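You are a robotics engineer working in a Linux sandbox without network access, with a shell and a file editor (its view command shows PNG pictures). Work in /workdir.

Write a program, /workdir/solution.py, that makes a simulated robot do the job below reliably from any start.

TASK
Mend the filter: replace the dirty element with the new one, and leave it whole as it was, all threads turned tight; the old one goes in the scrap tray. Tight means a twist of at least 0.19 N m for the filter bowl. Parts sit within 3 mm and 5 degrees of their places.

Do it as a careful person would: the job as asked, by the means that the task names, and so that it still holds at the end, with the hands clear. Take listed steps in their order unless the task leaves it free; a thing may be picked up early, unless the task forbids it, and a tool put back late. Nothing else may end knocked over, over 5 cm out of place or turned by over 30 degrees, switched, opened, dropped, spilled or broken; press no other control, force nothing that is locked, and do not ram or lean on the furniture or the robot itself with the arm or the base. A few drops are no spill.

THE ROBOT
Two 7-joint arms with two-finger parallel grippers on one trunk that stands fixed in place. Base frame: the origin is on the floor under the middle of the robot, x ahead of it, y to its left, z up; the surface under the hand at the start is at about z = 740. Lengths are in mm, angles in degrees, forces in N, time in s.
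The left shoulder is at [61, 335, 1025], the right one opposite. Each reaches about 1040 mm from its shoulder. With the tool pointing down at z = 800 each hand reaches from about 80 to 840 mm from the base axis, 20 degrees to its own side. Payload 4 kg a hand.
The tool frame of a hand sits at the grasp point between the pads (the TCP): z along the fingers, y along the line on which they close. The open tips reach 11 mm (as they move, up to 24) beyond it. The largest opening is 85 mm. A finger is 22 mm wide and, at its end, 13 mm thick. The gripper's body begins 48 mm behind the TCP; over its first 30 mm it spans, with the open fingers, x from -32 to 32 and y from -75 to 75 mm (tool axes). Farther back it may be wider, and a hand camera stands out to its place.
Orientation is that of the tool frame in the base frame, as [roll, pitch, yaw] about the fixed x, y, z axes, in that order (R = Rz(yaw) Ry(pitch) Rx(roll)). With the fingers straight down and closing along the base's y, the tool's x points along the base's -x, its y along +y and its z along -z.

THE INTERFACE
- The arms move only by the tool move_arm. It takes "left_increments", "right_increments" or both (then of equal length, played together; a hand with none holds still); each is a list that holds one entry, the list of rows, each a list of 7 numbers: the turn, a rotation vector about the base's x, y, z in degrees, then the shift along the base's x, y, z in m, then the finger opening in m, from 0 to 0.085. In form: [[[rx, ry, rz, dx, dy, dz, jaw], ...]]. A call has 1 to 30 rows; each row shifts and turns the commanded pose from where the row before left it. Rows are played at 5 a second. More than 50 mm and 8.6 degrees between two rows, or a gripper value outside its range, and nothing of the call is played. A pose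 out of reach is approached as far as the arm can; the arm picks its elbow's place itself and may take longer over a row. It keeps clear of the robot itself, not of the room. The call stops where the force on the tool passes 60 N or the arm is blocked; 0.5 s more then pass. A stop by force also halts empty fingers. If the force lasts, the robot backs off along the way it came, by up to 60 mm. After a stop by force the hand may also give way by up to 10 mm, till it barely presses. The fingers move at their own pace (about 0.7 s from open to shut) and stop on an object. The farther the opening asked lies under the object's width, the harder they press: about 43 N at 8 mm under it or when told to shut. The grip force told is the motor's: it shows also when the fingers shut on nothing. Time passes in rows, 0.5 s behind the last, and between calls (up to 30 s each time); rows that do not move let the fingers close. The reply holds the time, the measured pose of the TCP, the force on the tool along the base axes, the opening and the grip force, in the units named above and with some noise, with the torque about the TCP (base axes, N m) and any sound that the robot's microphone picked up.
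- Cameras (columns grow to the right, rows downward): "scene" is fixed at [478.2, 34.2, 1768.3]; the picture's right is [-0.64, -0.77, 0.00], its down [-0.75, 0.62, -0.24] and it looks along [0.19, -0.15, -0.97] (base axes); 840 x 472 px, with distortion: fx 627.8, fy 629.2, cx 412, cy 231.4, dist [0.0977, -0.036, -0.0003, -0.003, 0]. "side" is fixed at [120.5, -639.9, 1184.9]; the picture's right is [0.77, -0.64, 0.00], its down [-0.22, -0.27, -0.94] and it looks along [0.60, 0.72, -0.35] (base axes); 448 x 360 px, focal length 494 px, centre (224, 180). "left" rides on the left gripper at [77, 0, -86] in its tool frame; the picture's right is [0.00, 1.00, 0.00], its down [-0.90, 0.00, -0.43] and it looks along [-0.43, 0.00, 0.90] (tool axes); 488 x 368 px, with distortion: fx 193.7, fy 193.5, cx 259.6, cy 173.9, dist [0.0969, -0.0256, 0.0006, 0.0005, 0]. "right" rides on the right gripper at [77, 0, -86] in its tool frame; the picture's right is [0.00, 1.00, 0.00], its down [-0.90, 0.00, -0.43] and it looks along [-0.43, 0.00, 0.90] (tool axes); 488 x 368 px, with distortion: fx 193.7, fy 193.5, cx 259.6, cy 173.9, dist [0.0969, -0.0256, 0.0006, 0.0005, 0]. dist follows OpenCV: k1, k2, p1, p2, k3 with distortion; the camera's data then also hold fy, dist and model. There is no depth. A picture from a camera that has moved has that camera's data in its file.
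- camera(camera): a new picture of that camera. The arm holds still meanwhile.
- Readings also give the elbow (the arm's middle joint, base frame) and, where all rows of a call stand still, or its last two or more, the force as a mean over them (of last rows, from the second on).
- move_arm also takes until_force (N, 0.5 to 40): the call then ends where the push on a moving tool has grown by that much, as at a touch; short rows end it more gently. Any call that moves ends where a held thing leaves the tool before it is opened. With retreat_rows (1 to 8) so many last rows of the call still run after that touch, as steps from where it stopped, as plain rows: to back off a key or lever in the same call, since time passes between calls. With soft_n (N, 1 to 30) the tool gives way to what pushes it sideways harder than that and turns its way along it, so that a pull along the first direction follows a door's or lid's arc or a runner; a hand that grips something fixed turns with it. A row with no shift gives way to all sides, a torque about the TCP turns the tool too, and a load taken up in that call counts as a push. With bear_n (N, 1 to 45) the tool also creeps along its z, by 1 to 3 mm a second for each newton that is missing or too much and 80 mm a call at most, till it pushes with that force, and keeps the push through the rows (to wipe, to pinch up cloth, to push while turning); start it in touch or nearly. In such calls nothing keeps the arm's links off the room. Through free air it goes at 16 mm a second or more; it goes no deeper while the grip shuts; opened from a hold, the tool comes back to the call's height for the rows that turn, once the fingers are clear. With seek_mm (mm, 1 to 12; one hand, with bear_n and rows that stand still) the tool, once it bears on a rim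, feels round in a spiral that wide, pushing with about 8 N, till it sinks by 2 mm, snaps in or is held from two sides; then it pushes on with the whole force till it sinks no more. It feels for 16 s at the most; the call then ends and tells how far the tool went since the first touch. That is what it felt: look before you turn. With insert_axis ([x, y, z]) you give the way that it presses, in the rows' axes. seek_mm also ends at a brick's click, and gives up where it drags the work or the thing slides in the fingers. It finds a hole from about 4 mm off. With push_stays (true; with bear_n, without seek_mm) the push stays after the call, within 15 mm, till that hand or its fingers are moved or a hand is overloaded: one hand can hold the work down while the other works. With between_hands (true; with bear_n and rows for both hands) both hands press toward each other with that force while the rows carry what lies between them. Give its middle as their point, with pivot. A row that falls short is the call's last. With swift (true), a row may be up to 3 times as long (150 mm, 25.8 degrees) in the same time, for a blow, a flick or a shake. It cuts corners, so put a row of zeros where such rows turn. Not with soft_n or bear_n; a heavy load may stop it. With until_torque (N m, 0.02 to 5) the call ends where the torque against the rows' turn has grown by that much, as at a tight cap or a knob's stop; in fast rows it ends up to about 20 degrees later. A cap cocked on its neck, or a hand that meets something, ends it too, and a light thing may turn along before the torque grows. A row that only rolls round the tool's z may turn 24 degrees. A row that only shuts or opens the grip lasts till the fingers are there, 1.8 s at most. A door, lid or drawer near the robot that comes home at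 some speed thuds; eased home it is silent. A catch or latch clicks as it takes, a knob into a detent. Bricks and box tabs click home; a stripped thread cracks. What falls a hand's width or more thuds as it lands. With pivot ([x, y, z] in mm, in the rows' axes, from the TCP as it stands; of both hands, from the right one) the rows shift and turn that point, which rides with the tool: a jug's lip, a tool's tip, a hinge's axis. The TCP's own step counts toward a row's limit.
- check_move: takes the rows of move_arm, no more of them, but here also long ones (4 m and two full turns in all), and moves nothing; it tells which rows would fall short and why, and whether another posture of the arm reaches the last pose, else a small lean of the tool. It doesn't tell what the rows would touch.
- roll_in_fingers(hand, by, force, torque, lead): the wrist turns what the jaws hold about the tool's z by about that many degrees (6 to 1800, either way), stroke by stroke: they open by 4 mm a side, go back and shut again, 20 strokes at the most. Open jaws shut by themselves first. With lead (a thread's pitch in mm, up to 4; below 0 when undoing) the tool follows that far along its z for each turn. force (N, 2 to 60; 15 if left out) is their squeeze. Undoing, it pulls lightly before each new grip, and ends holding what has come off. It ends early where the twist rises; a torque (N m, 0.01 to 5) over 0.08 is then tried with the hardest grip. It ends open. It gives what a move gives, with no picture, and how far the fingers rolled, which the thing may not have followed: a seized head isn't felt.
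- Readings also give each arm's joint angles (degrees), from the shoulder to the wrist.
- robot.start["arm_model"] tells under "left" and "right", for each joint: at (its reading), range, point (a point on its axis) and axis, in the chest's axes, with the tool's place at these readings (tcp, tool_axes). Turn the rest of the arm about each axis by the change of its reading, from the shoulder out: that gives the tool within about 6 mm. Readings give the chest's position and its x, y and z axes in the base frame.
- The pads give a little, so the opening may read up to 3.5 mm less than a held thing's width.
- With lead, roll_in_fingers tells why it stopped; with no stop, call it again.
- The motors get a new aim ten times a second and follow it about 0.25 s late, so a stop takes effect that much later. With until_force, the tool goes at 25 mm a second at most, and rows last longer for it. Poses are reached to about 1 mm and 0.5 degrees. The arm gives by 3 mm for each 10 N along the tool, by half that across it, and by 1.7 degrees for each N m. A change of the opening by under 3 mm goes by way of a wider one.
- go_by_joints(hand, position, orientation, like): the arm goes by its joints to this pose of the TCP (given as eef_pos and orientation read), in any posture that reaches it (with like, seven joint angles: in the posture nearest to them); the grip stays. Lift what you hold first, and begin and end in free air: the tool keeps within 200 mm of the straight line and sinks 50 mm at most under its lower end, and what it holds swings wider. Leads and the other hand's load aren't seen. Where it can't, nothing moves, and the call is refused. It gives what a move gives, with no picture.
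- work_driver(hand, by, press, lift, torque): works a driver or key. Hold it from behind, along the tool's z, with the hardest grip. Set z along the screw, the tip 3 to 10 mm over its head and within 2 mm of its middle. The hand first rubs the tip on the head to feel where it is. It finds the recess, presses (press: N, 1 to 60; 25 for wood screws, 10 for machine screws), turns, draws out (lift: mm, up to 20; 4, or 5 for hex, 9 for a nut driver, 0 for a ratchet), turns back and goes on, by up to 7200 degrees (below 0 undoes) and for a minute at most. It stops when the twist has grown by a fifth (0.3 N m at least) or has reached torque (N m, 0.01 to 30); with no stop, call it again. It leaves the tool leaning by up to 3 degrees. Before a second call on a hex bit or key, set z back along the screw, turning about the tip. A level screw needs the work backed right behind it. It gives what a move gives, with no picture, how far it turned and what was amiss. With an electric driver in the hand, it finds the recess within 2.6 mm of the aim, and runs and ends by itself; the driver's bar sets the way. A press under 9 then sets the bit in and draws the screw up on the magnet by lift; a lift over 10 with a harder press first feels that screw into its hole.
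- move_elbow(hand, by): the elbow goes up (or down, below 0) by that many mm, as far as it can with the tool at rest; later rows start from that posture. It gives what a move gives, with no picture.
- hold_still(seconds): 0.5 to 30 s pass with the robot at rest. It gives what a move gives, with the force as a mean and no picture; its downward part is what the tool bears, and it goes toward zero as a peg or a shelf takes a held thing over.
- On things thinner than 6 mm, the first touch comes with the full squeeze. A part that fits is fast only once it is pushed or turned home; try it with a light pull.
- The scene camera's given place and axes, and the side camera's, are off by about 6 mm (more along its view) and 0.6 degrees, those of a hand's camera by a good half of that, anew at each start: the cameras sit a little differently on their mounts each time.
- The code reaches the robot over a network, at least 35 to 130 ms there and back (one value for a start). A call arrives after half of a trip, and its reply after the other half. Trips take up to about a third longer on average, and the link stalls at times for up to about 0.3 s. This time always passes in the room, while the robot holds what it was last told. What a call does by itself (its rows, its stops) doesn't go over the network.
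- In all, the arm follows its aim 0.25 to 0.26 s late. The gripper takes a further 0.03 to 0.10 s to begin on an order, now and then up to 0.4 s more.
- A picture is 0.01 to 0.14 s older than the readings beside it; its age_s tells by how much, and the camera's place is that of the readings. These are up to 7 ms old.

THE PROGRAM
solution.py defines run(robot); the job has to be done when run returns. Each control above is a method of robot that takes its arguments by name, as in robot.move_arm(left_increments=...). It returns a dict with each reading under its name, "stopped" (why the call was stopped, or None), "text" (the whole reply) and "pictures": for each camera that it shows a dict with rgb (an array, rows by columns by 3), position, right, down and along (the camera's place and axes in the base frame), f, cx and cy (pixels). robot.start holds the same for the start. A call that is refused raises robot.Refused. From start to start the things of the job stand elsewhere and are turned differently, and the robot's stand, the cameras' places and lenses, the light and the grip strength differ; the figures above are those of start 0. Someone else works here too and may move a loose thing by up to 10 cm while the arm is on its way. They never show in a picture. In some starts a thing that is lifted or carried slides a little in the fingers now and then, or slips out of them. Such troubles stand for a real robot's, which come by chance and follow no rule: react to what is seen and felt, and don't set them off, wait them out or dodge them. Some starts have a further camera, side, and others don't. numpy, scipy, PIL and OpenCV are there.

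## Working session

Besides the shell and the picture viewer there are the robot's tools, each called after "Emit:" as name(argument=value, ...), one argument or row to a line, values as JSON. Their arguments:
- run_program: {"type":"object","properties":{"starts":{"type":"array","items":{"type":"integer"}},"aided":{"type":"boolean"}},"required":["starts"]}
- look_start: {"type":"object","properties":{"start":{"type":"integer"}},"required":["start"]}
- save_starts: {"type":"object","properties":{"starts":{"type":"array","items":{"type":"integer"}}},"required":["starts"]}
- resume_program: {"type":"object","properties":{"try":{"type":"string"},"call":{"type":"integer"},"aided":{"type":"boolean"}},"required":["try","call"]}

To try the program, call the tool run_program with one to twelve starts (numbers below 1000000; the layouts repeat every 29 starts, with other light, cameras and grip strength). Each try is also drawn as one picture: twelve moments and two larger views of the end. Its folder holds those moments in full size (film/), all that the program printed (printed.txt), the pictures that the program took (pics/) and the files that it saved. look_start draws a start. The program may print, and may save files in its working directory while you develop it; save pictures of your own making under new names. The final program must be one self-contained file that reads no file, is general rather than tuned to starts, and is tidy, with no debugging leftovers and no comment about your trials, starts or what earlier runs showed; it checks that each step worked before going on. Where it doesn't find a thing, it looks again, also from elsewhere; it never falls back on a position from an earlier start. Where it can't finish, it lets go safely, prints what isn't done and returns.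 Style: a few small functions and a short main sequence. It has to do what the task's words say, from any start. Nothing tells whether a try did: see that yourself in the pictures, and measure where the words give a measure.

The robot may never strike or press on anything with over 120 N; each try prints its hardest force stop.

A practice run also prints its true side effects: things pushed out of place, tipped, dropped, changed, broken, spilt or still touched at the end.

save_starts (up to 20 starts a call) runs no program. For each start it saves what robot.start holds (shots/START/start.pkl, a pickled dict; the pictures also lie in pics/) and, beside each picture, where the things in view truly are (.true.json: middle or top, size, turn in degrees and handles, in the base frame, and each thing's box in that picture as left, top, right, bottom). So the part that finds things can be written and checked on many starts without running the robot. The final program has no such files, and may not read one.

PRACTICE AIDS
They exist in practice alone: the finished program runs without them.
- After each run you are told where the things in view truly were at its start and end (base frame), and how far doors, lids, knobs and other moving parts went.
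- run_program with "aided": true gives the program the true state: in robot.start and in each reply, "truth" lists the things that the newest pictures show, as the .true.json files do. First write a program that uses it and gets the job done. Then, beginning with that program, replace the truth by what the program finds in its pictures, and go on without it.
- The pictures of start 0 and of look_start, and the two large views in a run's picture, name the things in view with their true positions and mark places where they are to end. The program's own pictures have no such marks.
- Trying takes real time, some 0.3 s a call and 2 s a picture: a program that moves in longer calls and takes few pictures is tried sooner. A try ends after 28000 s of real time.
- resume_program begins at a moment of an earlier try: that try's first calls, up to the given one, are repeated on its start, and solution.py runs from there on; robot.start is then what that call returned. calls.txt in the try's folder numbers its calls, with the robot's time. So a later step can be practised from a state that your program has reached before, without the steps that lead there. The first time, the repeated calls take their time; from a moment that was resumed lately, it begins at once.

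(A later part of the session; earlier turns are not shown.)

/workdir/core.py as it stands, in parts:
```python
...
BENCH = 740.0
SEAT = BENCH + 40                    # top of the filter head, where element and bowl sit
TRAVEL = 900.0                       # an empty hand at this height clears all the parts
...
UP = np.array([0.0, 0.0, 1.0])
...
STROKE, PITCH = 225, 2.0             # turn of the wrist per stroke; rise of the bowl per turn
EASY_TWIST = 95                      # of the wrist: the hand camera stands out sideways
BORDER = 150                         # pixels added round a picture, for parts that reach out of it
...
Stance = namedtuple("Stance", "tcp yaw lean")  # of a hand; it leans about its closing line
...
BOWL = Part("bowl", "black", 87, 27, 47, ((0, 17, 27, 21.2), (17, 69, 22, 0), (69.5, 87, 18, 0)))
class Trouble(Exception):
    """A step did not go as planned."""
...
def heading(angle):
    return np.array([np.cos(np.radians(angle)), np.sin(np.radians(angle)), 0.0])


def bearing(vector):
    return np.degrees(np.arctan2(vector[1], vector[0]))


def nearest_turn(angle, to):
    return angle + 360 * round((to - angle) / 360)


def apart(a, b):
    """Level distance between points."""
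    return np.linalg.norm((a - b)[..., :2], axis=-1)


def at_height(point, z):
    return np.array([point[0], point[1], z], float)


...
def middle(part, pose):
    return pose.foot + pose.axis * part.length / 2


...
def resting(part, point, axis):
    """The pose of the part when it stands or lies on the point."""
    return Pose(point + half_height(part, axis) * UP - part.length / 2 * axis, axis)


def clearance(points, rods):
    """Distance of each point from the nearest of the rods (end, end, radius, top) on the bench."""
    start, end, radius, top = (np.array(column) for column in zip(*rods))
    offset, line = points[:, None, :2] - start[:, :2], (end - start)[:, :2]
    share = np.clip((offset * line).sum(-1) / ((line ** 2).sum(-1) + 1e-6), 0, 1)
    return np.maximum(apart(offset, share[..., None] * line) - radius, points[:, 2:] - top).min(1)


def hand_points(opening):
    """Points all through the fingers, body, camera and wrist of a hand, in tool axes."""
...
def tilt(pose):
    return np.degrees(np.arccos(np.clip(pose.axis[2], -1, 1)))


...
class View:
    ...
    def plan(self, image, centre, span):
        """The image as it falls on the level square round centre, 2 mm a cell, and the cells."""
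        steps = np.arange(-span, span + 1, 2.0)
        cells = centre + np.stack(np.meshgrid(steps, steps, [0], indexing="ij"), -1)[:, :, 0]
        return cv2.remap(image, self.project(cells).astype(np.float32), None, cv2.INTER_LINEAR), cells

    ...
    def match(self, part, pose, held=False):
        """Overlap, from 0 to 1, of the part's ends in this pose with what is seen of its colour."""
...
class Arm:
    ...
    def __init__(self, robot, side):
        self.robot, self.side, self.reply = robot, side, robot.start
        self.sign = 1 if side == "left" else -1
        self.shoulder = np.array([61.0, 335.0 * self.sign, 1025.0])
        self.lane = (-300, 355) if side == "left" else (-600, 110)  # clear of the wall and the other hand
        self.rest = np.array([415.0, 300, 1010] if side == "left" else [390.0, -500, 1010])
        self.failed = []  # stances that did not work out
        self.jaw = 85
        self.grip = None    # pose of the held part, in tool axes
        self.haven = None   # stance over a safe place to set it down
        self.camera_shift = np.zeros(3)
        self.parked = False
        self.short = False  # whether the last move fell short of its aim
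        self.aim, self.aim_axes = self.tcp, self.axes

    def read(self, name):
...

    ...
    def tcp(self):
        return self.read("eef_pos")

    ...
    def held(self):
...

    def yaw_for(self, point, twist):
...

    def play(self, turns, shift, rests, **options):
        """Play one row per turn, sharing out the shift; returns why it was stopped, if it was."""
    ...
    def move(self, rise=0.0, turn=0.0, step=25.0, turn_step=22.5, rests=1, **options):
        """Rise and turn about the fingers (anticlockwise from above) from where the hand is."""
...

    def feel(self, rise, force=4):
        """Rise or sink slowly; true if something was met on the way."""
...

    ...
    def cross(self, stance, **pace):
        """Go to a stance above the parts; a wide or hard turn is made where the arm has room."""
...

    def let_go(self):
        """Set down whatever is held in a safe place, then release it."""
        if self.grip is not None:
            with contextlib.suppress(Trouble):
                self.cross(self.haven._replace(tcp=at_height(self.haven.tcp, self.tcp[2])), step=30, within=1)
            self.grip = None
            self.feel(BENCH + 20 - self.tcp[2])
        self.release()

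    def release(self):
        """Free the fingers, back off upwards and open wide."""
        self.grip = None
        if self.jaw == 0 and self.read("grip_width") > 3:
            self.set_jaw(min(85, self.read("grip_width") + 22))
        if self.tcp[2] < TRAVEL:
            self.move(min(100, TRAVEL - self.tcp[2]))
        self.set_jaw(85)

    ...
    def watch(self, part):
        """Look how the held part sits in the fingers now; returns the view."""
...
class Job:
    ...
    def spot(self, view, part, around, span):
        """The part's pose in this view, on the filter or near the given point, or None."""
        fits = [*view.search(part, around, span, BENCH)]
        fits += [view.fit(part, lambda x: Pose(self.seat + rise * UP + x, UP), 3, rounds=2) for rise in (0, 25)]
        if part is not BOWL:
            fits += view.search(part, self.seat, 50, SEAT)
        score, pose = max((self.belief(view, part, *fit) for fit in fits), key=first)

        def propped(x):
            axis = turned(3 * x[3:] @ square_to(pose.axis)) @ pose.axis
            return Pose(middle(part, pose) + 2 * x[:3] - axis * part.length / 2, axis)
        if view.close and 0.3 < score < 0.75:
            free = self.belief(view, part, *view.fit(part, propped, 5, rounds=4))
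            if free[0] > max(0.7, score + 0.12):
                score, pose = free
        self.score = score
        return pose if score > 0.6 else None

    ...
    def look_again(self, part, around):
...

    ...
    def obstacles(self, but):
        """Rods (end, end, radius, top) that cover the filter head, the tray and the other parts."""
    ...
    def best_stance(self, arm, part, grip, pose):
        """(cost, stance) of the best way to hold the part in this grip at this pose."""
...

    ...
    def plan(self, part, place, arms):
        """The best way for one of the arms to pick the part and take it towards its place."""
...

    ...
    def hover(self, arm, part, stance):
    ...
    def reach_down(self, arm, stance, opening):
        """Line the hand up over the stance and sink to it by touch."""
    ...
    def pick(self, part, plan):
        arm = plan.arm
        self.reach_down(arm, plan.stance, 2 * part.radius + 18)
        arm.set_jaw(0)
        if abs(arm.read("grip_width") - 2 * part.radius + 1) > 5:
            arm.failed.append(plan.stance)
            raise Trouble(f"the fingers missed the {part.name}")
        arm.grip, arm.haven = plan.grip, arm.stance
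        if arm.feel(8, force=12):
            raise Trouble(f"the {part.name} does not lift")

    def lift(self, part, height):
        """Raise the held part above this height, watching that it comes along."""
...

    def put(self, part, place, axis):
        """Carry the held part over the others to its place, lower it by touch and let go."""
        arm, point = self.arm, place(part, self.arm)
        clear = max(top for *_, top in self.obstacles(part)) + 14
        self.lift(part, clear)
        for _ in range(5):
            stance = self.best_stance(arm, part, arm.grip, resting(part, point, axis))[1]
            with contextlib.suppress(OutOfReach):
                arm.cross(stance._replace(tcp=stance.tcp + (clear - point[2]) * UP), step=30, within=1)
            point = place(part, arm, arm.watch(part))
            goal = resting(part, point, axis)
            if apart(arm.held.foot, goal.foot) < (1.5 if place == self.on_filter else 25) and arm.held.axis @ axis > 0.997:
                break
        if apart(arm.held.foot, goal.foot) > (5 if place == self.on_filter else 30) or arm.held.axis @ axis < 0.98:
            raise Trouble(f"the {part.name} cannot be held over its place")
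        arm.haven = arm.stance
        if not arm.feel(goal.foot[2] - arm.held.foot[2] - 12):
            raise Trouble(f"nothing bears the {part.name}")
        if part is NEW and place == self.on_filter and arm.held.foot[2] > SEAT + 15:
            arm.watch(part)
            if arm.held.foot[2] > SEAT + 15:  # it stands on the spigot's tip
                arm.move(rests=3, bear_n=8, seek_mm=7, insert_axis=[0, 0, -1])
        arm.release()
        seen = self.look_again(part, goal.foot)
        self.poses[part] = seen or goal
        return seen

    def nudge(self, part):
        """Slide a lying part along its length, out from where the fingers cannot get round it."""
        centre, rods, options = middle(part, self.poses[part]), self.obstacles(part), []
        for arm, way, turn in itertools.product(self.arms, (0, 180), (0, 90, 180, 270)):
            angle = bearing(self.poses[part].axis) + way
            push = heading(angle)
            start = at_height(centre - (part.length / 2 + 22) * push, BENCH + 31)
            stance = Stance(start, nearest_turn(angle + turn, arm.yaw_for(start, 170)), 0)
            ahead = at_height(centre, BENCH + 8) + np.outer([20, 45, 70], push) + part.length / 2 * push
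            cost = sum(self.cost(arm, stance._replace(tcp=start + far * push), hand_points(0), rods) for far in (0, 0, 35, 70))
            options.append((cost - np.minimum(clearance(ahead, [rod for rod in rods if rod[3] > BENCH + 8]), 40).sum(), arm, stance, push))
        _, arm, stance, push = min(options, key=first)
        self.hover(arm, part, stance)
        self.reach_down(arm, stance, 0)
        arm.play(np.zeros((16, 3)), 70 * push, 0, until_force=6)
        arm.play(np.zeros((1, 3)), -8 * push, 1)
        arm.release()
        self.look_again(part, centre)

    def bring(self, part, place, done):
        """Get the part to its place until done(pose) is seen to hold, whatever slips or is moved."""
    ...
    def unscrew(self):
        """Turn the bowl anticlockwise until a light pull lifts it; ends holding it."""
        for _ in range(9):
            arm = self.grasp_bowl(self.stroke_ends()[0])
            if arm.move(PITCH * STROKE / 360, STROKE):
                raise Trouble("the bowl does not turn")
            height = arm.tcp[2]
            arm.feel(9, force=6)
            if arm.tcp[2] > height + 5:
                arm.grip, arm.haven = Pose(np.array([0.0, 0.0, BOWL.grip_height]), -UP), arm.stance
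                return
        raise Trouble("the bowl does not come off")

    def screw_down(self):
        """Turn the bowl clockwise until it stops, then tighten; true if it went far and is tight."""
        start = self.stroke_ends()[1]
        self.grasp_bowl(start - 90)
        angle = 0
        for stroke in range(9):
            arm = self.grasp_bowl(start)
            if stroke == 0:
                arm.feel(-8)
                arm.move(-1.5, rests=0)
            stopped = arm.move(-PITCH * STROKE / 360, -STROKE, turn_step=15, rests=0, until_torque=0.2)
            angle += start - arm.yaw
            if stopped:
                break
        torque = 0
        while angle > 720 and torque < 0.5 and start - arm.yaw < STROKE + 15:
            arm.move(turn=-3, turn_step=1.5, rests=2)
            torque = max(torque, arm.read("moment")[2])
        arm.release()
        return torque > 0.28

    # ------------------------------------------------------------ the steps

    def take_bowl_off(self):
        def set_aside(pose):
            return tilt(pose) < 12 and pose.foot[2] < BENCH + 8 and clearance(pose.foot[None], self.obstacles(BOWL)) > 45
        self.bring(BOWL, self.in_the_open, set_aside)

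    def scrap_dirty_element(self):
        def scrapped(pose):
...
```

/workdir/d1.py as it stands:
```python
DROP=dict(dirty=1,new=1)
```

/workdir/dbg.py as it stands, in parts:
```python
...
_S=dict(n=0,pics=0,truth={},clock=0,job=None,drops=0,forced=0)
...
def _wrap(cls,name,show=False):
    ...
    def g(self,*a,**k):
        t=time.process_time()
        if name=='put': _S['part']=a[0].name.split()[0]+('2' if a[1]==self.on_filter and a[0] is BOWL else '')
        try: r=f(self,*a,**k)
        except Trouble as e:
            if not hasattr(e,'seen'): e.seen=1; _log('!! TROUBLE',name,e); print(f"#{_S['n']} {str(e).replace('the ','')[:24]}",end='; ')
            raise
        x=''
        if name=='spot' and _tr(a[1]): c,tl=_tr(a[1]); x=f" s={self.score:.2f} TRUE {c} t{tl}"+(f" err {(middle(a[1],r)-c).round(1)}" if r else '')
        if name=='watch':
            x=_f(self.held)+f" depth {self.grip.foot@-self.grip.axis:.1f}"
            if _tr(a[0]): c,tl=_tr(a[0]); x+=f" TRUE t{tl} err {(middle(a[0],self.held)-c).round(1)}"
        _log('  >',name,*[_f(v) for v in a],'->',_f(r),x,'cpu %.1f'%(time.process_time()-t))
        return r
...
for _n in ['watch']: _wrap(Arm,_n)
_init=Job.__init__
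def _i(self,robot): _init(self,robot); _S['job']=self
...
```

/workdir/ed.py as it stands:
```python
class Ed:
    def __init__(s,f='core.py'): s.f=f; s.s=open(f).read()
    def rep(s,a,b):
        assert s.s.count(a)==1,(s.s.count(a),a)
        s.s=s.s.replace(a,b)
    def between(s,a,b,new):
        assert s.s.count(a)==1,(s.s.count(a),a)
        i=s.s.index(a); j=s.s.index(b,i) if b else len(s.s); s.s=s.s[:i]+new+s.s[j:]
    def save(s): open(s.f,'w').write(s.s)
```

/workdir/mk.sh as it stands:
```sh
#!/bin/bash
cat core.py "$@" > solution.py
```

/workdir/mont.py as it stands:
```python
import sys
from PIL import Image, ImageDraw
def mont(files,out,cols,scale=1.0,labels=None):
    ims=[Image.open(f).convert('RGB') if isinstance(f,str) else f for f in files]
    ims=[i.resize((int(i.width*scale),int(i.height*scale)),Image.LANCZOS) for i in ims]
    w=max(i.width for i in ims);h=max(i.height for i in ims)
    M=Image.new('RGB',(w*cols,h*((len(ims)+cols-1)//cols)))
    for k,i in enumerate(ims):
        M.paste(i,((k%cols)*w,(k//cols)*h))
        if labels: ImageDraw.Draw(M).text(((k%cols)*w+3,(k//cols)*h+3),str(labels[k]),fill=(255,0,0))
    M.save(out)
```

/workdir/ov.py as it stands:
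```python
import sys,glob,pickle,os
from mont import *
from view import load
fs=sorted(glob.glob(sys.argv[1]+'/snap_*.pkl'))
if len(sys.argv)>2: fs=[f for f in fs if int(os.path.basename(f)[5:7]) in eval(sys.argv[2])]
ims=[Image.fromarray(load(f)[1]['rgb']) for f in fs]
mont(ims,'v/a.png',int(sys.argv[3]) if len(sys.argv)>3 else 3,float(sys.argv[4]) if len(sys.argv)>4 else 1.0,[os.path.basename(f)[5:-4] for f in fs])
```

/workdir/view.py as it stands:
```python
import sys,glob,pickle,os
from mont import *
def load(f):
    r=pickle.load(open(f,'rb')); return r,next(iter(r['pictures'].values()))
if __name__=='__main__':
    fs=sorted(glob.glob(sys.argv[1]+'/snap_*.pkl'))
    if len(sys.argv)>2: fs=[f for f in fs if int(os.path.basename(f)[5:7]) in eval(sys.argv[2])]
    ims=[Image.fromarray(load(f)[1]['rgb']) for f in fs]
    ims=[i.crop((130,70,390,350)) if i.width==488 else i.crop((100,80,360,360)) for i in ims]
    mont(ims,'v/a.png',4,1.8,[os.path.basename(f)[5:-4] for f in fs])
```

```bash
cd /workdir && cp core.py core_v4.py && python3 - <<'E'
from ed import Ed
e=Ed()
e.rep('''        self.haven = None   # stance over a safe place to set it down
''','''        self.origin = None  # stance in which it was taken
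''')
e.between('''    def let_go(self):''','''    def release(self):''','''    def let_go(self):
        """Set down whatever is held where it was taken from, then release it."""
        if self.grip is not None:
            with contextlib.suppress(Trouble):
                if apart(self.tcp, self.origin.tcp) > 6:
                    self.move(max(0, TRAVEL - self.tcp[2]))
                    self.cross(self.origin._replace(tcp=at_height(self.origin.tcp, self.tcp[2])), step=30, within=1)
            self.grip = None
            self.feel(BENCH + 20 - self.tcp[2])
        self.release()

''')
e.rep('arm.grip, arm.haven = plan.grip','arm.grip, arm.origin = plan.grip')
e.rep('arm.grip, arm.haven = Pose','arm.grip, arm.origin = Pose')
e.between('''    def put(self, part, place, axis):''','''    def nudge(self''','''    def carry(self, part, place, axis):
        """Take the held part over the others and line it up above its place; returns its pose to be."""
        arm, point = self.arm, place(part, self.arm)
        wished, enough = (1.5, 5) if place == self.on_filter else (25, 30)
        clear = max(top for *_, top in self.obstacles(part)) + 14
        self.lift(part, clear)
        for _ in range(5):
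            stance = self.best_stance(arm, part, arm.grip, resting(part, point, axis))[1]
            with contextlib.suppress(OutOfReach):
                arm.cross(stance._replace(tcp=stance.tcp + (clear - point[2]) * UP), step=30, within=1)
            point = place(part, arm, arm.watch(part))
            goal = resting(part, point, axis)
            if apart(arm.held.foot, goal.foot) < wished and arm.held.axis @ axis > 0.997:
                break
        if apart(arm.held.foot, goal.foot) > enough or arm.held.axis @ axis < 0.98:
            raise Trouble(f"the {part.name} cannot be held over its place")
        return goal

    def is_down(self, part, goal):
        """Whether the held part, which has met something, is as low as its goal."""
        if self.arm.held.foot[2] > goal.foot[2] + 20:
            self.arm.watch(part)  # it may have slid in the fingers
        return self.arm.held.foot[2] <= goal.foot[2] + 20

    def put(self, part, place, axis):
        """Carry the held part to its place, lower it by touch and let go; returns how it is seen then."""
        arm, goal = self.arm, self.carry(part, place, axis)
        arm.feel(goal.foot[2] - arm.held.foot[2] - 20)
        if place == self.on_filter and not self.is_down(part, goal):
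            arm.move(rests=3, bear_n=8, seek_mm=7, insert_axis=[0, 0, -1])
        if not self.is_down(part, goal):
            cells, room = self.bench
            room[apart(cells, goal.foot) < 60] = 0
            raise Trouble(f"something is in the way of the {part.name}")
        arm.release()
        seen = self.look_again(part, goal.foot)
        self.poses[part] = seen or goal
        return seen

''')
e.between('''        torque = 0
        while angle''','''    # ------------------------------------------------------------ the steps''','''        tight = angle > 720 and self.tighten(start - STROKE - 20)
        arm.release()
        return tight

    def tighten(self, last_yaw):
        """Turn the gripped bowl on in small steps until it is hard home; true if it is tight."""
        arm, torque = self.turner, 0
        for _ in range(30):
            arm.move(turn=-1.5, rests=2)
            torque = max(torque, arm.read("moment")[2])
            if torque > HOME_TORQUE or arm.yaw < last_yaw:
                break
        return torque > 1.4 * TIGHT

''')
e.rep('''EASY_TWIST = 95 ''','''TIGHT, HOME_TORQUE = 0.19, 0.48      # N m: the least twist asked for; the twist to stop at
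EASY_TWIST = 95 ''')
e.rep('''        self.score = score
''','')
e.save()
d=Ed('dbg.py')
d.rep("s={self.score:.2f}","s={_S['score']:.2f}")
d.rep("        if name=='put': _S['part']","        if name=='spot': _S['score']=0\n        if name=='put': _S['part']")
d.rep("_init=Job.__init__","""_bel=Job.belief
def _b(self,*a):
    r=_bel(self,*a); _S['score']=max(_S.get('score',0),r[0]); return r
Job.belief=_b
_init=Job.__init__""")
d.save()
E
awk 'length>120{print FILENAME": "FNR": "length}' core.py; python3 -m pyflakes core.py 2>&1 | head; sed -n '/def screw_down/,/the steps/p' core.py
```

```text
core.py: 109: 124
core.py: 205: 123
core.py: 228: 123
core.py: 648: 124
core.py: 804: 127
core.py: 805: 139
core.py: 938: 121
core.py: 944: 122
python3.13: No module named pyflakes
    def screw_down(self):
        """Turn the bowl clockwise until it stops, then tighten; true if it went far and is tight."""
        start = self.stroke_ends()[1]
        self.grasp_bowl(start - 90)
        angle = 0
        for stroke in range(9):
            arm = self.grasp_bowl(start)
            if stroke == 0:
                arm.feel(-8)
                arm.move(-1.5, rests=0)
            stopped = arm.move(-PITCH * STROKE / 360, -STROKE, turn_step=15, rests=0, until_torque=0.2)
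            angle += start - arm.yaw
            if stopped:
                break
        tight = angle > 720 and self.tighten(start - STROKE - 20)
        arm.release()
        return tight

    def tighten(self, last_yaw):
        """Turn the gripped bowl on in small steps until it is hard home; true if it is tight."""
        arm, torque = self.turner, 0
        for _ in range(30):
            arm.move(turn=-1.5, rests=2)
            torque = max(torque, arm.read("moment")[2])
            if torque > HOME_TORQUE or arm.yaw < last_yaw:
                break
        return torque > 1.4 * TIGHT

    # ------------------------------------------------------------ the steps
```

```bash
cd /workdir && python3 - <<'E'
from ed import Ed
e=Ed()
e.rep('''    blocks = [((-32, 32), (-75, 75), (-80, -48)), ((40, 100), (-22, 22), (-110, -75)), ((-48, 48), (-40, 40), (-260, -110))]
''','''    blocks = [((-32, 32), (-75, 75), (-80, -48)),
              ((40, 100), (-22, 22), (-110, -75)),
              ((-48, 48), (-40, 40), (-260, -110))]
''')
e.rep('''        shares = [cv2.resize(np.float32(drawing == i), tuple(high - low), interpolation=cv2.INTER_AREA) for i in (1, 2, 3)]
''','''        shares = [cv2.resize(np.float32(drawing == tube), tuple(high - low), interpolation=cv2.INTER_AREA)
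                  for tube in (1, 2, 3)]
''')
e.rep('''            simplex = x - np.copysign(4, x) * np.eye(unknowns + 1, unknowns)
            best = minimize(lambda x: -self.match(part, pose_at(x), held), x, method="Nelder-Mead",
                            bounds=[(-15, 15)] * unknowns, options={"initial_simplex": simplex, "xatol": 0.15, "fatol": 1})
''','''            simplex = x - np.copysign(4, x) * np.eye(unknowns + 1, unknowns)
            best = minimize(lambda x: -self.match(part, pose_at(x), held), x, bounds=[(-15, 15)] * unknowns,
                            method="Nelder-Mead", options={"initial_simplex": simplex, "xatol": 0.15, "fatol": 1})
''')
e.rep('''        rods = [(seat, seat, 22, SEAT + 10), (seat, seat, 7, SEAT + 29), (seat - 62 * pipe, seat + 62 * pipe, 7, SEAT - 12),
                (seat - 20 * side, seat + 20 * side, 38, BENCH + 4)]
''','''        rods = [(seat, seat, 22, SEAT + 10),                          # thread
                (seat, seat, 7, SEAT + 29),                           # spigot
                (seat - 62 * pipe, seat + 62 * pipe, 7, SEAT - 12),   # fittings
                (seat - 20 * side, seat + 20 * side, 38, BENCH + 4)]  # flanges
''')
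e.between('''    def nudge(self, part):''','''    def bring(self''','''    def pushes(self, part):
        """(cost, arm, stance, direction) of each way to push a lying part along its length."""
        pose, rods = self.poses[part], self.obstacles(part)
        centre, walls = middle(part, pose), [rod for rod in rods if rod[3] > BENCH + 8]
        for arm, way, turn in itertools.product(self.arms, (0, 180), (0, 90, 180, 270)):
            angle = bearing(pose.axis) + way
            push = heading(angle)
            start = at_height(centre - (part.length / 2 + 22) * push, BENCH + 31)
            stance = Stance(start, nearest_turn(angle + turn, arm.yaw_for(start, 170)), 0)
            ahead = at_height(centre, BENCH + 8) + np.outer([20, 45, 70], push) + part.length / 2 * push
            cost = sum(self.cost(arm, stance._replace(tcp=start + far * push), hand_points(0), rods)
                       for far in (0, 0, 35, 70))
            yield cost - np.minimum(clearance(ahead, walls), 40).sum(), arm, stance, push

    def nudge(self, part):
        """Slide a lying part out from where the fingers cannot get round it."""
        _, arm, stance, push = min(self.pushes(part), key=first)
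        self.hover(arm, part, stance)
        self.reach_down(arm, stance, 0)
        arm.play(np.zeros((16, 3)), 70 * push, rests=0, until_force=6)
        arm.play(np.zeros((1, 3)), -8 * push, rests=1)
        arm.release()
        self.look_again(part, self.poses[part].foot)

''')
e.rep('''            return tilt(pose) < 12 and pose.foot[2] < BENCH + 8 and clearance(pose.foot[None], self.obstacles(BOWL)) > 45
''','''            room = clearance(pose.foot[None], self.obstacles(BOWL))[0]
            return tilt(pose) < 12 and pose.foot[2] < BENCH + 8 and room > 45
''')
e.rep('''            return cv2.pointPolygonTest(cv2.boxPoints(self.tray), tuple(centre[:2]), True) > 12 and centre[2] < BENCH + 43
''','''            inside = cv2.pointPolygonTest(cv2.boxPoints(self.tray), tuple(centre[:2]), True)
            return inside > 12 and centre[2] < BENCH + 43
''')
e.save()
E
awk 'length>120{print FILENAME": "FNR": "length}' core.py; sed -n 1,45p core.py; grep -n "#" core.py | grep -v "# ---" | sed -n 12,60p | cut -c1-150
```

```text
"""Replace the dirty element of the air filter and screw its bowl back on tight.

Lengths are in mm and angles in degrees, in the base frame unless told otherwise.
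"""
import contextlib
import itertools
import operator
from collections import namedtuple

import cv2
import numpy as np
from scipy.optimize import minimize
from scipy.spatial.transform import Rotation

BENCH = 740.0
SEAT = BENCH + 40                    # top of the filter head, where element and bowl sit
TRAVEL = 900.0                       # an empty hand at this height clears all the parts
AHEAD = np.array([600.0, 0, BENCH])  # middle of the bench area that the hands can reach
UP = np.array([0.0, 0.0, 1.0])
first = operator.itemgetter(0)
STROKE, PITCH = 225, 2.0             # turn of the wrist per stroke; rise of the bowl per turn
TIGHT, HOME_TORQUE = 0.19, 0.48      # N m: the least twist asked for; the twist to stop at
EASY_TWIST = 95                      # of the wrist: the hand camera stands out sideways
BORDER = 150                         # pixels added round a picture, for parts that reach out of it

Pose = namedtuple("Pose", "foot axis")         # of a round part; the bowl's foot is its mouth
Stance = namedtuple("Stance", "tcp yaw lean")  # of a hand; it leans about its closing line
Plan = namedtuple("Plan", "cost arm grip stance place axis")  # to pick a part and put it down
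BLOCKED = 60                                   # cost of a stance in which the hand hits something

# A part is three tubes (from, to, radius, bore): a body between two ends of the part's colour.
Part = namedtuple("Part", "name colour length radius grip_height tubes")
NEW = Part("new element", "blue", 62, 15.5, 42, ((0, 4, 15.5, 0), (4, 58, 14.5, 0), (58, 62, 15.5, 0)))
DIRTY = NEW._replace(name="dirty element")
BOWL = Part("bowl", "black", 87, 27, 47, ((0, 17, 27, 21.2), (17, 69, 22, 0), (69.5, 87, 18, 0)))


class Trouble(Exception):
    """A step did not go as planned."""


class Lost(Trouble):
    """A part shows in none of the views."""


31:# A part is three tubes (from, to, radius, bore): a body between two ends of the part's colour.
166:        if self.close:  # the gripper shows how light black looks in this view
200:        depth[1] += 1000 * (part is BOWL)  # its body is clear and hides nothing
216:        weight = self.unhidden[window] if part is BOWL else 1  # the gripper is black too
314:        self.lane = (-300, 355) if side == "left" else (-600, 110)  # clear of the wall and the other hand
316:        self.failed = []  # stances that did not work out
318:        self.grip = None    # pose of the held part, in tool axes
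319:        self.origin = None  # stance in which it was taken
322:        self.short = False  # whether the last move fell short of its aim
500:                foot = axes.T @ (pose.foot - self.tcp) * [1, 0, 1]  # the fingers centre it
503:            turn = np.copysign(40, self.yaw_for(self.tcp, 180) - self.yaw)  # out of any glare
544:        self.arm = self.arms[0]        # the arm at work
545:        self.turner = None             # the arm that turns the bowl
546:        self.seat = self.pipe = None   # the filter's seat and the line of its fittings
548:        self.poses = {}                # where each part was last seen
549:        self.mirages = []              # sightings that a close look did not bear out
593:        behind = centre[0] - self.seat[0]  # the leaflet there shows pictures of the parts
651:        rods = [(seat, seat, 22, SEAT + 10),                          # thread
652:                (seat, seat, 7, SEAT + 29),                           # spigot
653:                (seat - 62 * pipe, seat + 62 * pipe, 7, SEAT - 12),   # fittings
654:                (seat - 20 * side, seat + 20 * side, 38, BENCH + 4)]  # flanges
668:        leaflet = points[:, 0] - self.seat[0] - 110 - 0.4 * (points[:, 2] - BENCH)  # it leans away behind the filter
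782:            self.arm.watch(part)  # it may have slid in the fingers
840:                    set_down = part is BOWL  # an element that only fell into place is set down anew
```

```bash
cd /workdir && python3 - <<'E'
from ed import Ed
e=Ed()
e.between('BENCH = 740.0','# A part is three','''BENCH = 740.0
SEAT = BENCH + 40                    # top of the filter head, where element and bowl sit
TRAVEL = 900.0                       # an empty hand at this height clears all the parts
AHEAD = np.array([600.0, 0, BENCH])  # middle of the bench area that the hands can reach
UP = np.array([0.0, 0.0, 1.0])
STROKE, PITCH = 225, 2.0             # turn of the wrist per stroke; rise of the bowl per turn
TIGHT, HOME_TORQUE = 0.19, 0.48      # N m: the least twist asked for; the twist to stop at
EASY_TWIST = 95                      # of the wrist: the hand camera stands out sideways
BLOCKED = 60                         # cost of a stance in which the hand hits something
BORDER = 150                         # pixels added round a picture, for parts that reach out of it

Pose = namedtuple("Pose", "foot axis")                        # of a round part; the bowl's foot is its mouth
Stance = namedtuple("Stance", "tcp yaw lean")                 # of a hand; it leans about its closing line
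Plan = namedtuple("Plan", "cost arm grip stance place axis")  # to pick a part and put it down
first = operator.itemgetter(0)

''')
e.save()
E
./mk.sh dbg.py d1.py && python3 -c "import solution"
```

```text
(no output)
```

Emit:
run_program(
  starts=[1,12,9,14,3,25],
  aided=true,
)

```text
start 1: the program ran to its end; ended at 361 s after 184 calls; force stops 0; side effects: af new on the floor; picture: runs/022_start1/film.png
truly, at the start (base frame, mm): new element middle [568.0, -145.0, 771.0], turned 159.0 degrees; filter bowl middle [635.0, -40.0, 824.0], turned -90.0 degrees; dirty element middle [635.0, -40.0, 811.0], turned -90.0 degrees; scrap tray top [645.0, 200.0, 744.0], turned -90.0 degrees; scrap tray middle [645.0, 200.0, 757.0], turned -90.0 degrees
truly, at the end (base frame, mm): new element middle [425.0, -276.0, 16.0], turned -12.0 degrees; filter bowl middle [686.0, -250.0, 783.0], turned -49.0 degrees; dirty element middle [650.0, 197.0, 775.0], turned -86.0 degrees; scrap tray top [645.0, 200.0, 744.0], turned -90.0 degrees; blue vee block middle [515.0, -660.0, 755.0], turned -84.0 degrees; scrap tray middle [645.0, 200.0, 757.0], turned -90.0 degrees; blue vee block middle [590.0, -660.0, 755.0], turned -94.0 degrees; blue vee block middle [515.0, -760.0, 755.0], turned -99.0 degrees; blue vee block middle [590.0, -760.0, 755.0], turned -78.0 degrees
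drop dirty; #92 part slipped out of fing; drop new; #127 part slipped out of fing; #182 new element is not in si; Not done: seat new element, put bowl on (the new element is not in sight)
calls 184 pics 30 t 361.2 el 356 j2 10 cpu 51

start 12: the program ran to its end; ended at 555 s after 269 calls; force stops 0; side effects: none; picture: runs/022_start12/film.png
truly, at the start (base frame, mm): new element middle [589.0, -170.0, 771.0], turned 90.0 degrees; filter bowl middle [685.0, -40.0, 824.0], turned -90.0 degrees; dirty element middle [685.0, -40.0, 811.0], turned -90.0 degrees; scrap tray top [695.0, 200.0, 744.0], turned -90.0 degrees; scrap tray middle [695.0, 200.0, 757.0], turned -90.0 degrees
truly, at the end (base frame, mm): new element middle [685.0, -40.0, 811.0], turned 54.0 degrees; filter bowl middle [685.0, -40.0, 824.0], turned -163.0 degrees; dirty element middle [688.0, 196.0, 760.0], turned 152.0 degrees; scrap tray top [695.0, 200.0, 744.0], turned -90.0 degrees; blue vee block middle [565.0, -660.0, 755.0], turned -84.0 degrees; blue vee block middle [640.0, -660.0, 755.0], turned -94.0 degrees; scrap tray middle [695.0, 200.0, 757.0], turned -90.0 degrees; blue vee block middle [565.0, -760.0, 755.0], turned -99.0 degrees; blue vee block middle [640.0, -760.0, 755.0], turned -78.0 degrees
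#63 part slipped out of fing; drop dirty; #114 part slipped out of fing; drop new; #154 part slipped out of fing; calls 269 pics 33 t 554.6 el 351 j2 9 cpu 62

start 9: the program ran to its end; ended at 862 s after 444 calls; force stops 0; side effects: none; picture: runs/022_start9/film.png
truly, at the start (base frame, mm): new element middle [522.0, -220.0, 771.0], turned -151.0 degrees; filter bowl middle [585.0, -40.0, 824.0], turned -90.0 degrees; dirty element middle [585.0, -40.0, 811.0], turned -90.0 degrees; scrap tray top [595.0, 200.0, 744.0], turned -90.0 degrees; scrap tray middle [595.0, 200.0, 757.0], turned -90.0 degrees
truly, at the end (base frame, mm): new element middle [585.0, -40.0, 811.0], turned 156.0 degrees; filter bowl middle [585.0, -40.0, 824.0], turned -60.0 degrees; dirty element middle [598.0, 204.0, 759.0], turned -32.0 degrees; scrap tray top [595.0, 202.0, 744.0], turned -90.0 degrees; blue vee block middle [465.0, -660.0, 755.0], turned -84.0 degrees; scrap tray middle [595.0, 202.0, 757.0], turned -90.0 degrees; blue vee block middle [540.0, -660.0, 755.0], turned -94.0 degrees; blue vee block middle [465.0, -760.0, 755.0], turned -99.0 degrees; blue vee block middle [540.0, -760.0, 755.0], turned -78.0 degrees
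drop dirty; #98 part slipped out of fing; #107 fingers met something on; #124 fingers met something on; #132 fingers met something on; #150 fingers met something on; #168 fingers met something on; #176 fingers met something on; #221 fingers met something on; #228 fingers met something on; #237 fingers met something on; drop new; #336 part slipped out of fing; calls 444 pics 52 t 861.8 el 364 j2 9 cpu 96

start 14: the program ran to its end; ended at 674 s after 379 calls; force stops 0; side effects: none; picture: runs/022_start14/film.png
truly, at the start (base frame, mm): new element middle [654.0, 87.0, 771.0], turned -14.0 degrees; filter bowl middle [685.0, 10.0, 824.0], turned -90.0 degrees; dirty element middle [685.0, 10.0, 811.0], turned -90.0 degrees; scrap tray top [695.0, 250.0, 744.0], turned -90.0 degrees; scrap tray middle [695.0, 250.0, 757.0], turned -90.0 degrees
truly, at the end (base frame, mm): new element middle [807.0, 144.0, 756.0], turned -178.0 degrees; filter bowl middle [583.0, -112.0, 783.0], turned -42.0 degrees; dirty element middle [690.0, 250.0, 759.0], turned 157.0 degrees; scrap tray top [695.0, 250.0, 744.0], turned -90.0 degrees; blue vee block middle [565.0, -610.0, 755.0], turned -84.0 degrees; blue vee block middle [640.0, -610.0, 755.0], turned -94.0 degrees; blue vee block middle [565.0, -710.0, 755.0], turned -99.0 degrees; scrap tray middle [695.0, 250.0, 757.0], turned -90.0 degrees; blue vee block middle [640.0, -710.0, 755.0], turned -78.0 degrees
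drop dirty; #99 part slipped out of fing; #116 fingers missed dirty ele; drop new; #174 part slipped out of fing; #188 hand cannot get there; #199 hand cannot get there; #216 hand cannot get there; #233 hand cannot get there; #244 hand cannot get there; #262 hand cannot get there; #280 hand cannot get there; #296 hand cannot get there; #304 hand cannot get there; #323 hand cannot get there; #336 hand cannot get there; #349 hand cannot get there; #365 hand cannot get there; Not done: seat new element, put bowl on (the hand cannot get there)
calls 379 pics 34 t 673.5 el 396 j2 9 cpu 79

start 3: the program ran to its end; ended at 480 s after 254 calls; force stops 0; side effects: none; picture: runs/022_start3/film.png
truly, at the start (base frame, mm): new element middle [537.0, 145.0, 771.0], turned -43.0 degrees; filter bowl middle [535.0, 60.0, 824.0], turned -90.0 degrees; dirty element middle [535.0, 60.0, 811.0], turned -90.0 degrees; scrap tray top [545.0, 300.0, 744.0], turned -90.0 degrees; scrap tray middle [545.0, 300.0, 757.0], turned -90.0 degrees
truly, at the end (base frame, mm): new element middle [535.0, 60.0, 811.0], turned -130.0 degrees; filter bowl middle [535.0, 60.0, 824.0], turned -46.0 degrees; dirty element middle [539.0, 277.0, 775.0], turned -99.0 degrees; blue vee block middle [415.0, -560.0, 755.0], turned -84.0 degrees; blue vee block middle [490.0, -560.0, 755.0], turned -94.0 degrees; scrap tray middle [545.0, 300.0, 757.0], turned -90.0 degrees; blue vee block middle [415.0, -660.0, 755.0], turned -99.0 degrees; blue vee block middle [490.0, -660.0, 755.0], turned -78.0 degrees
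drop dirty; #99 part slipped out of fing; drop new; #132 part slipped out of fing; calls 254 pics 30 t 480.2 el 345 j2 9 cpu 54

start 25: the program ran to its end; ended at 307 s after 163 calls; force stops 0; side effects: af old on the floor; picture: runs/022_start25/film.png
truly, at the start (base frame, mm): new element middle [482.0, 127.0, 771.0], turned 12.0 degrees; filter bowl middle [585.0, 60.0, 824.0], turned -90.0 degrees; dirty element middle [585.0, 60.0, 811.0], turned -90.0 degrees; scrap tray top [595.0, 300.0, 744.0], turned -90.0 degrees; scrap tray middle [595.0, 300.0, 757.0], turned -90.0 degrees
truly, at the end (base frame, mm): new element middle [482.0, 127.0, 771.0], turned 12.0 degrees; filter bowl middle [482.0, -109.0, 783.0], turned -48.0 degrees; dirty element middle [94.0, 451.0, 16.0], turned -138.0 degrees; scrap tray top [595.0, 300.0, 744.0], turned -90.0 degrees; blue vee block middle [465.0, -560.0, 755.0], turned -84.0 degrees; blue vee block middle [540.0, -560.0, 755.0], turned -94.0 degrees; blue vee block middle [465.0, -660.0, 755.0], turned -99.0 degrees; scrap tray middle [595.0, 300.0, 757.0], turned -90.0 degrees; blue vee block middle [540.0, -660.0, 755.0], turned -78.0 degrees
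drop dirty; #103 part slipped out of fing; #161 dirty element is not in ; Not done: scrap dirty element, seat new element, put bowl on (the dirty element is not in sight)
calls 163 pics 23 t 306.9 el 331 j2 9 cpu 39
```

```bash
cd /workdir && sed -n '/^#174 /,/^#216 /p' runs/022_start14/log.txt | sed -E 's/ F=\S+ Mz=\S+//' | cut -c1-150 | grep -vE "pic [0-9]|approach" | head -34; echo; grep -B3 "TROUBLE pick" runs/022_start9/log.txt | grep -E "approach|stopped" | sed -E 's/ F=.*//; s/approach dirty element in_tray//' | cut -c1-120; grep "spot  dirty" runs/022_start9/log.txt | sed -n '2p;12p;22p' | cut -c1-130;  python3 ov.py runs/022_start9 "[9,10,11]" 3 0.9; cp v/a.png v/b.png; python3 ov.py runs/022_start14 "[20,21,22]" 3 0.9; python3 -c "
from PIL import Image
a,b=Image.open('v/b.png'),Image.open('v/a.png'); c=Image.new('RGB',(max(a.width,b.width),a.height+b.height)); c.paste(a,(0,0)); c.paste(b,(0,a.height)); c.save('v/a.png')"
```

```text
#174 l t=332.1 n=12 p=[683.9,9.4,882.3] w=0.1 j=[34,64,0,31,16,84,92] el=125 
!! TROUBLE put the part slipped out of the fingers
#175 l t=333.1 n=2 p=[684.9,9.6,899.7] w=0.1 j=[34,64,0,28,15,87,93] el=125 
#176 l t=334.9 n=2 p=[685.0,9.6,900.0] w=84.9 j=[34,64,0,28,15,87,93] el=125 
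  > spot  new element  170 -> [806.3 174.6 755.5 t90 h-88]  s=0.86 TRUE [807. 144. 756.] t90 err [ 0.2 -0.4 -0.5] cpu 1.1
  > plan new element on_filter  -> (164.56 left [-40.6 0.0 23.4 t105 h0] <807 158 768 y272 l15> in_the_open )  cpu 1.2
#178 l t=339.8 n=9 p=[471.6,135.0,901.3] w=84.9 j=[21,29,-8,97,7,54,95] el=262 
#179 l t=341.0 n=3 p=[447.2,149.8,901.3] w=84.9 j=[19,26,-8,102,5,52,98] el=275 
#180 l t=342.6 n=4 p=[448.9,149.1,900.4] w=84.9 j=[24,26,-1,103,1,52,73] el=263 
#181 l t=344.3 n=5 p=[449.8,149.7,899.9] w=84.9 j=[30,26,7,103,-4,52,41] el=242 
#182 l t=345.9 n=5 p=[450.1,149.5,900.4] w=84.9 j=[37,26,17,103,-10,52,10] el=223 
#183 l t=347.7 n=6 p=[449.0,149.1,900.6] w=84.9 j=[44,27,28,104,-16,53,-28] el=197 
#184 l t=349.6 n=7 p=[449.2,149.5,900.4] w=84.9 j=[53,29,42,104,-24,55,-71] el=164 
#185 l t=351.2 n=5 p=[449.2,149.2,900.7] w=84.9 j=[57,31,47,104,-27,57,-90] el=149 
#186 elbow t=352.7 p=[449.5, 149.2, 900.6] el=[198.5, 191.3, 1395.1] j=[47, 28, 32, 104, -18, 54, -99] None
#187 l t=354.9 n=7 p=[726.6,156.8,899.0] w=84.9 j=[16,60,24,39,-32,84,-92] el=233 
#188 l t=357.2 n=4 p=[770.9,157.3,899.5] w=84.9 j=[9,75,25,2,-38,100,-102] el=276 SHORT
#189 l t=358.2 n=2 p=[770.9,157.2,899.5] w=84.9 j=[9,75,25,2,-38,100,-102] el=276 
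#190 l t=359.2 n=2 p=[770.9,157.2,899.5] w=84.9 j=[9,75,25,2,-38,100,-102] el=276 
  > spot  new element  170 -> [810.0 114.5 755.5 t90 h92]  s=0.83 TRUE [807. 144. 756.] t90 err [ 1.8  1.5 -0.5] cpu 1.5
  > plan new element on_filter  -> (175.40 left [-34.4 0.0 36.6 t125 h0] <808 164 766 y272 l35> in_the_open )  cpu 1.3
#192 l t=363.3 n=5 p=[777.2,158.4,898.7] w=84.9 j=[7,75,24,2,-41,99,-101] el=287 SHORT
#193 l t=365.3 n=4 p=[657.0,154.7,898.8] w=84.9 j=[23,49,27,64,-33,72,-86] el=210 
#194 l t=367.1 n=6 p=[480.3,150.6,898.7] w=84.9 j=[45,31,34,99,-23,56,-94] el=180 
#195 l t=368.3 n=3 p=[450.8,149.8,899.4] w=84.9 j=[49,28,35,103,-20,55,-97] el=181 
#196 l t=369.5 n=3 p=[451.0,149.9,899.3] w=84.9 j=[49,28,35,103,-20,55,-97] el=181 
#197 elbow t=370.7 p=[451.0, 149.9, 899.4] el=[205.7, 204.9, 1401.2] j=[42, 27, 26, 103, -15, 53, -102] None
#198 l t=372.7 n=7 p=[727.9,158.4,902.3] w=84.9 j=[7,58,13,46,-38,79,-84] el=293 
#199 l t=374.6 n=4 p=[792.2,162.9,901.1] w=84.9 j=[0,78,10,2,-44,96,-97] el=337 SHORT
#200 l t=375.6 n=2 p=[792.1,162.6,901.2] w=84.9 j=[0,78,10,2,-44,96,-97] el=337 
  > spot  new element  170 -> [809.7 115.4 755.5 t90 h92]  s=0.83 TRUE [807. 144. 756.] t90 err [ 1.3  2.3 -0.5] cpu 1.0
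  > plan new element on_filter  -> (186.05 left [29.7 0.0 42.2 t135 h180] <807 166 764 y92 l-45> in_the_open )  cpu 1.2
#202 l t=379.5 n=2 p=[733.5,161.0,902.4] w=84.9 j=[6,58,12,45,-39,79,-84] el=300 
#203 l t=380.9 n=3 p=[649.4,156.6,902.4] w=84.9 j=[14,46,16,69,-33,68,-83] el=263 

  >  -> (16.55 left [42.0 0.0 12.5 t90 h180] <701 65 768 y98 l0> in_tray )  cpu 2.4
#107 l t=207.5 n=23 p=[702.0,64.6,809.1]
  >  -> (18.22 left [-42.0 0.0 12.5 t90 h0] <704 66 768 y279 l0> in_tray )  cpu 2.2
#124 l t=240.1 n=25 p=[703.8,65.9,807.0]
  >  -> (18.30 left [-40.6 0.0 23.4 t105 h0] <704 69 768 y278 l15> in_tray )  cpu 2.1
#132 l t=255.9 n=24 p=[704.0,70.0,803.6]
  >  -> (47.23 left [42.0 0.0 12.5 t90 h180] <704 65 768 y98 l0> in_tray )  cpu 2.3
#150 l t=288.8 n=24 p=[704.5,65.0,793.4]
  >  -> (48.23 left [-42.0 0.0 12.5 t90 h0] <704 66 768 y278 l0> in_tray )  cpu 2.2
#168 l t=321.3 n=23 p=[704.2,66.0,790.6]
  >  -> (48.25 left [-40.6 0.0 23.4 t105 h0] <703 70 768 y279 l15> in_tray )  cpu 2.1
#176 l t=338.0 n=23 p=[703.6,69.9,789.3]
  >  -> (21.23 left [-40.6 0.0 23.4 t105 h0] <713 8 768 y278 l15> in_tray )  cpu 2.4
#221 l t=428.0 n=24 p=[713.8,8.0,782.9]
  >  -> (51.24 left [-40.6 0.0 23.4 t105 h0] <713 8 768 y279 l15> in_tray )  cpu 2.3
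#228 l t=443.2 n=24 p=[712.8,8.1,776.8]
  >  -> (30.11 left [-34.4 0.0 36.6 t125 h0] <713 13 766 y279 l35> in_the_open )  cpu 2.4
#237 l t=460.9 n=25 p=[713.2,13.4,780.7]
  > spot  dirty element  170 -> [709.0 23.2 755.5 t90 h99]  s=0.80 TRUE [703.  54. 755.] t90 err [ 1.  -0.2  0.5] cpu 2.2
  > spot  dirty element  170 -> [710.4 24.8 755.5 t90 h99]  s=0.79 TRUE [705.  55. 756.] t90 err [ 0.7  0.4 -0.5] cpu 1.2
  > spot  dirty element  170 -> [720.6 -35.3 755.5 t90 h99]  s=0.82 TRUE [715.  -7. 755.] t90 err [0.7 2.3 0.5] cpu 1.6
```

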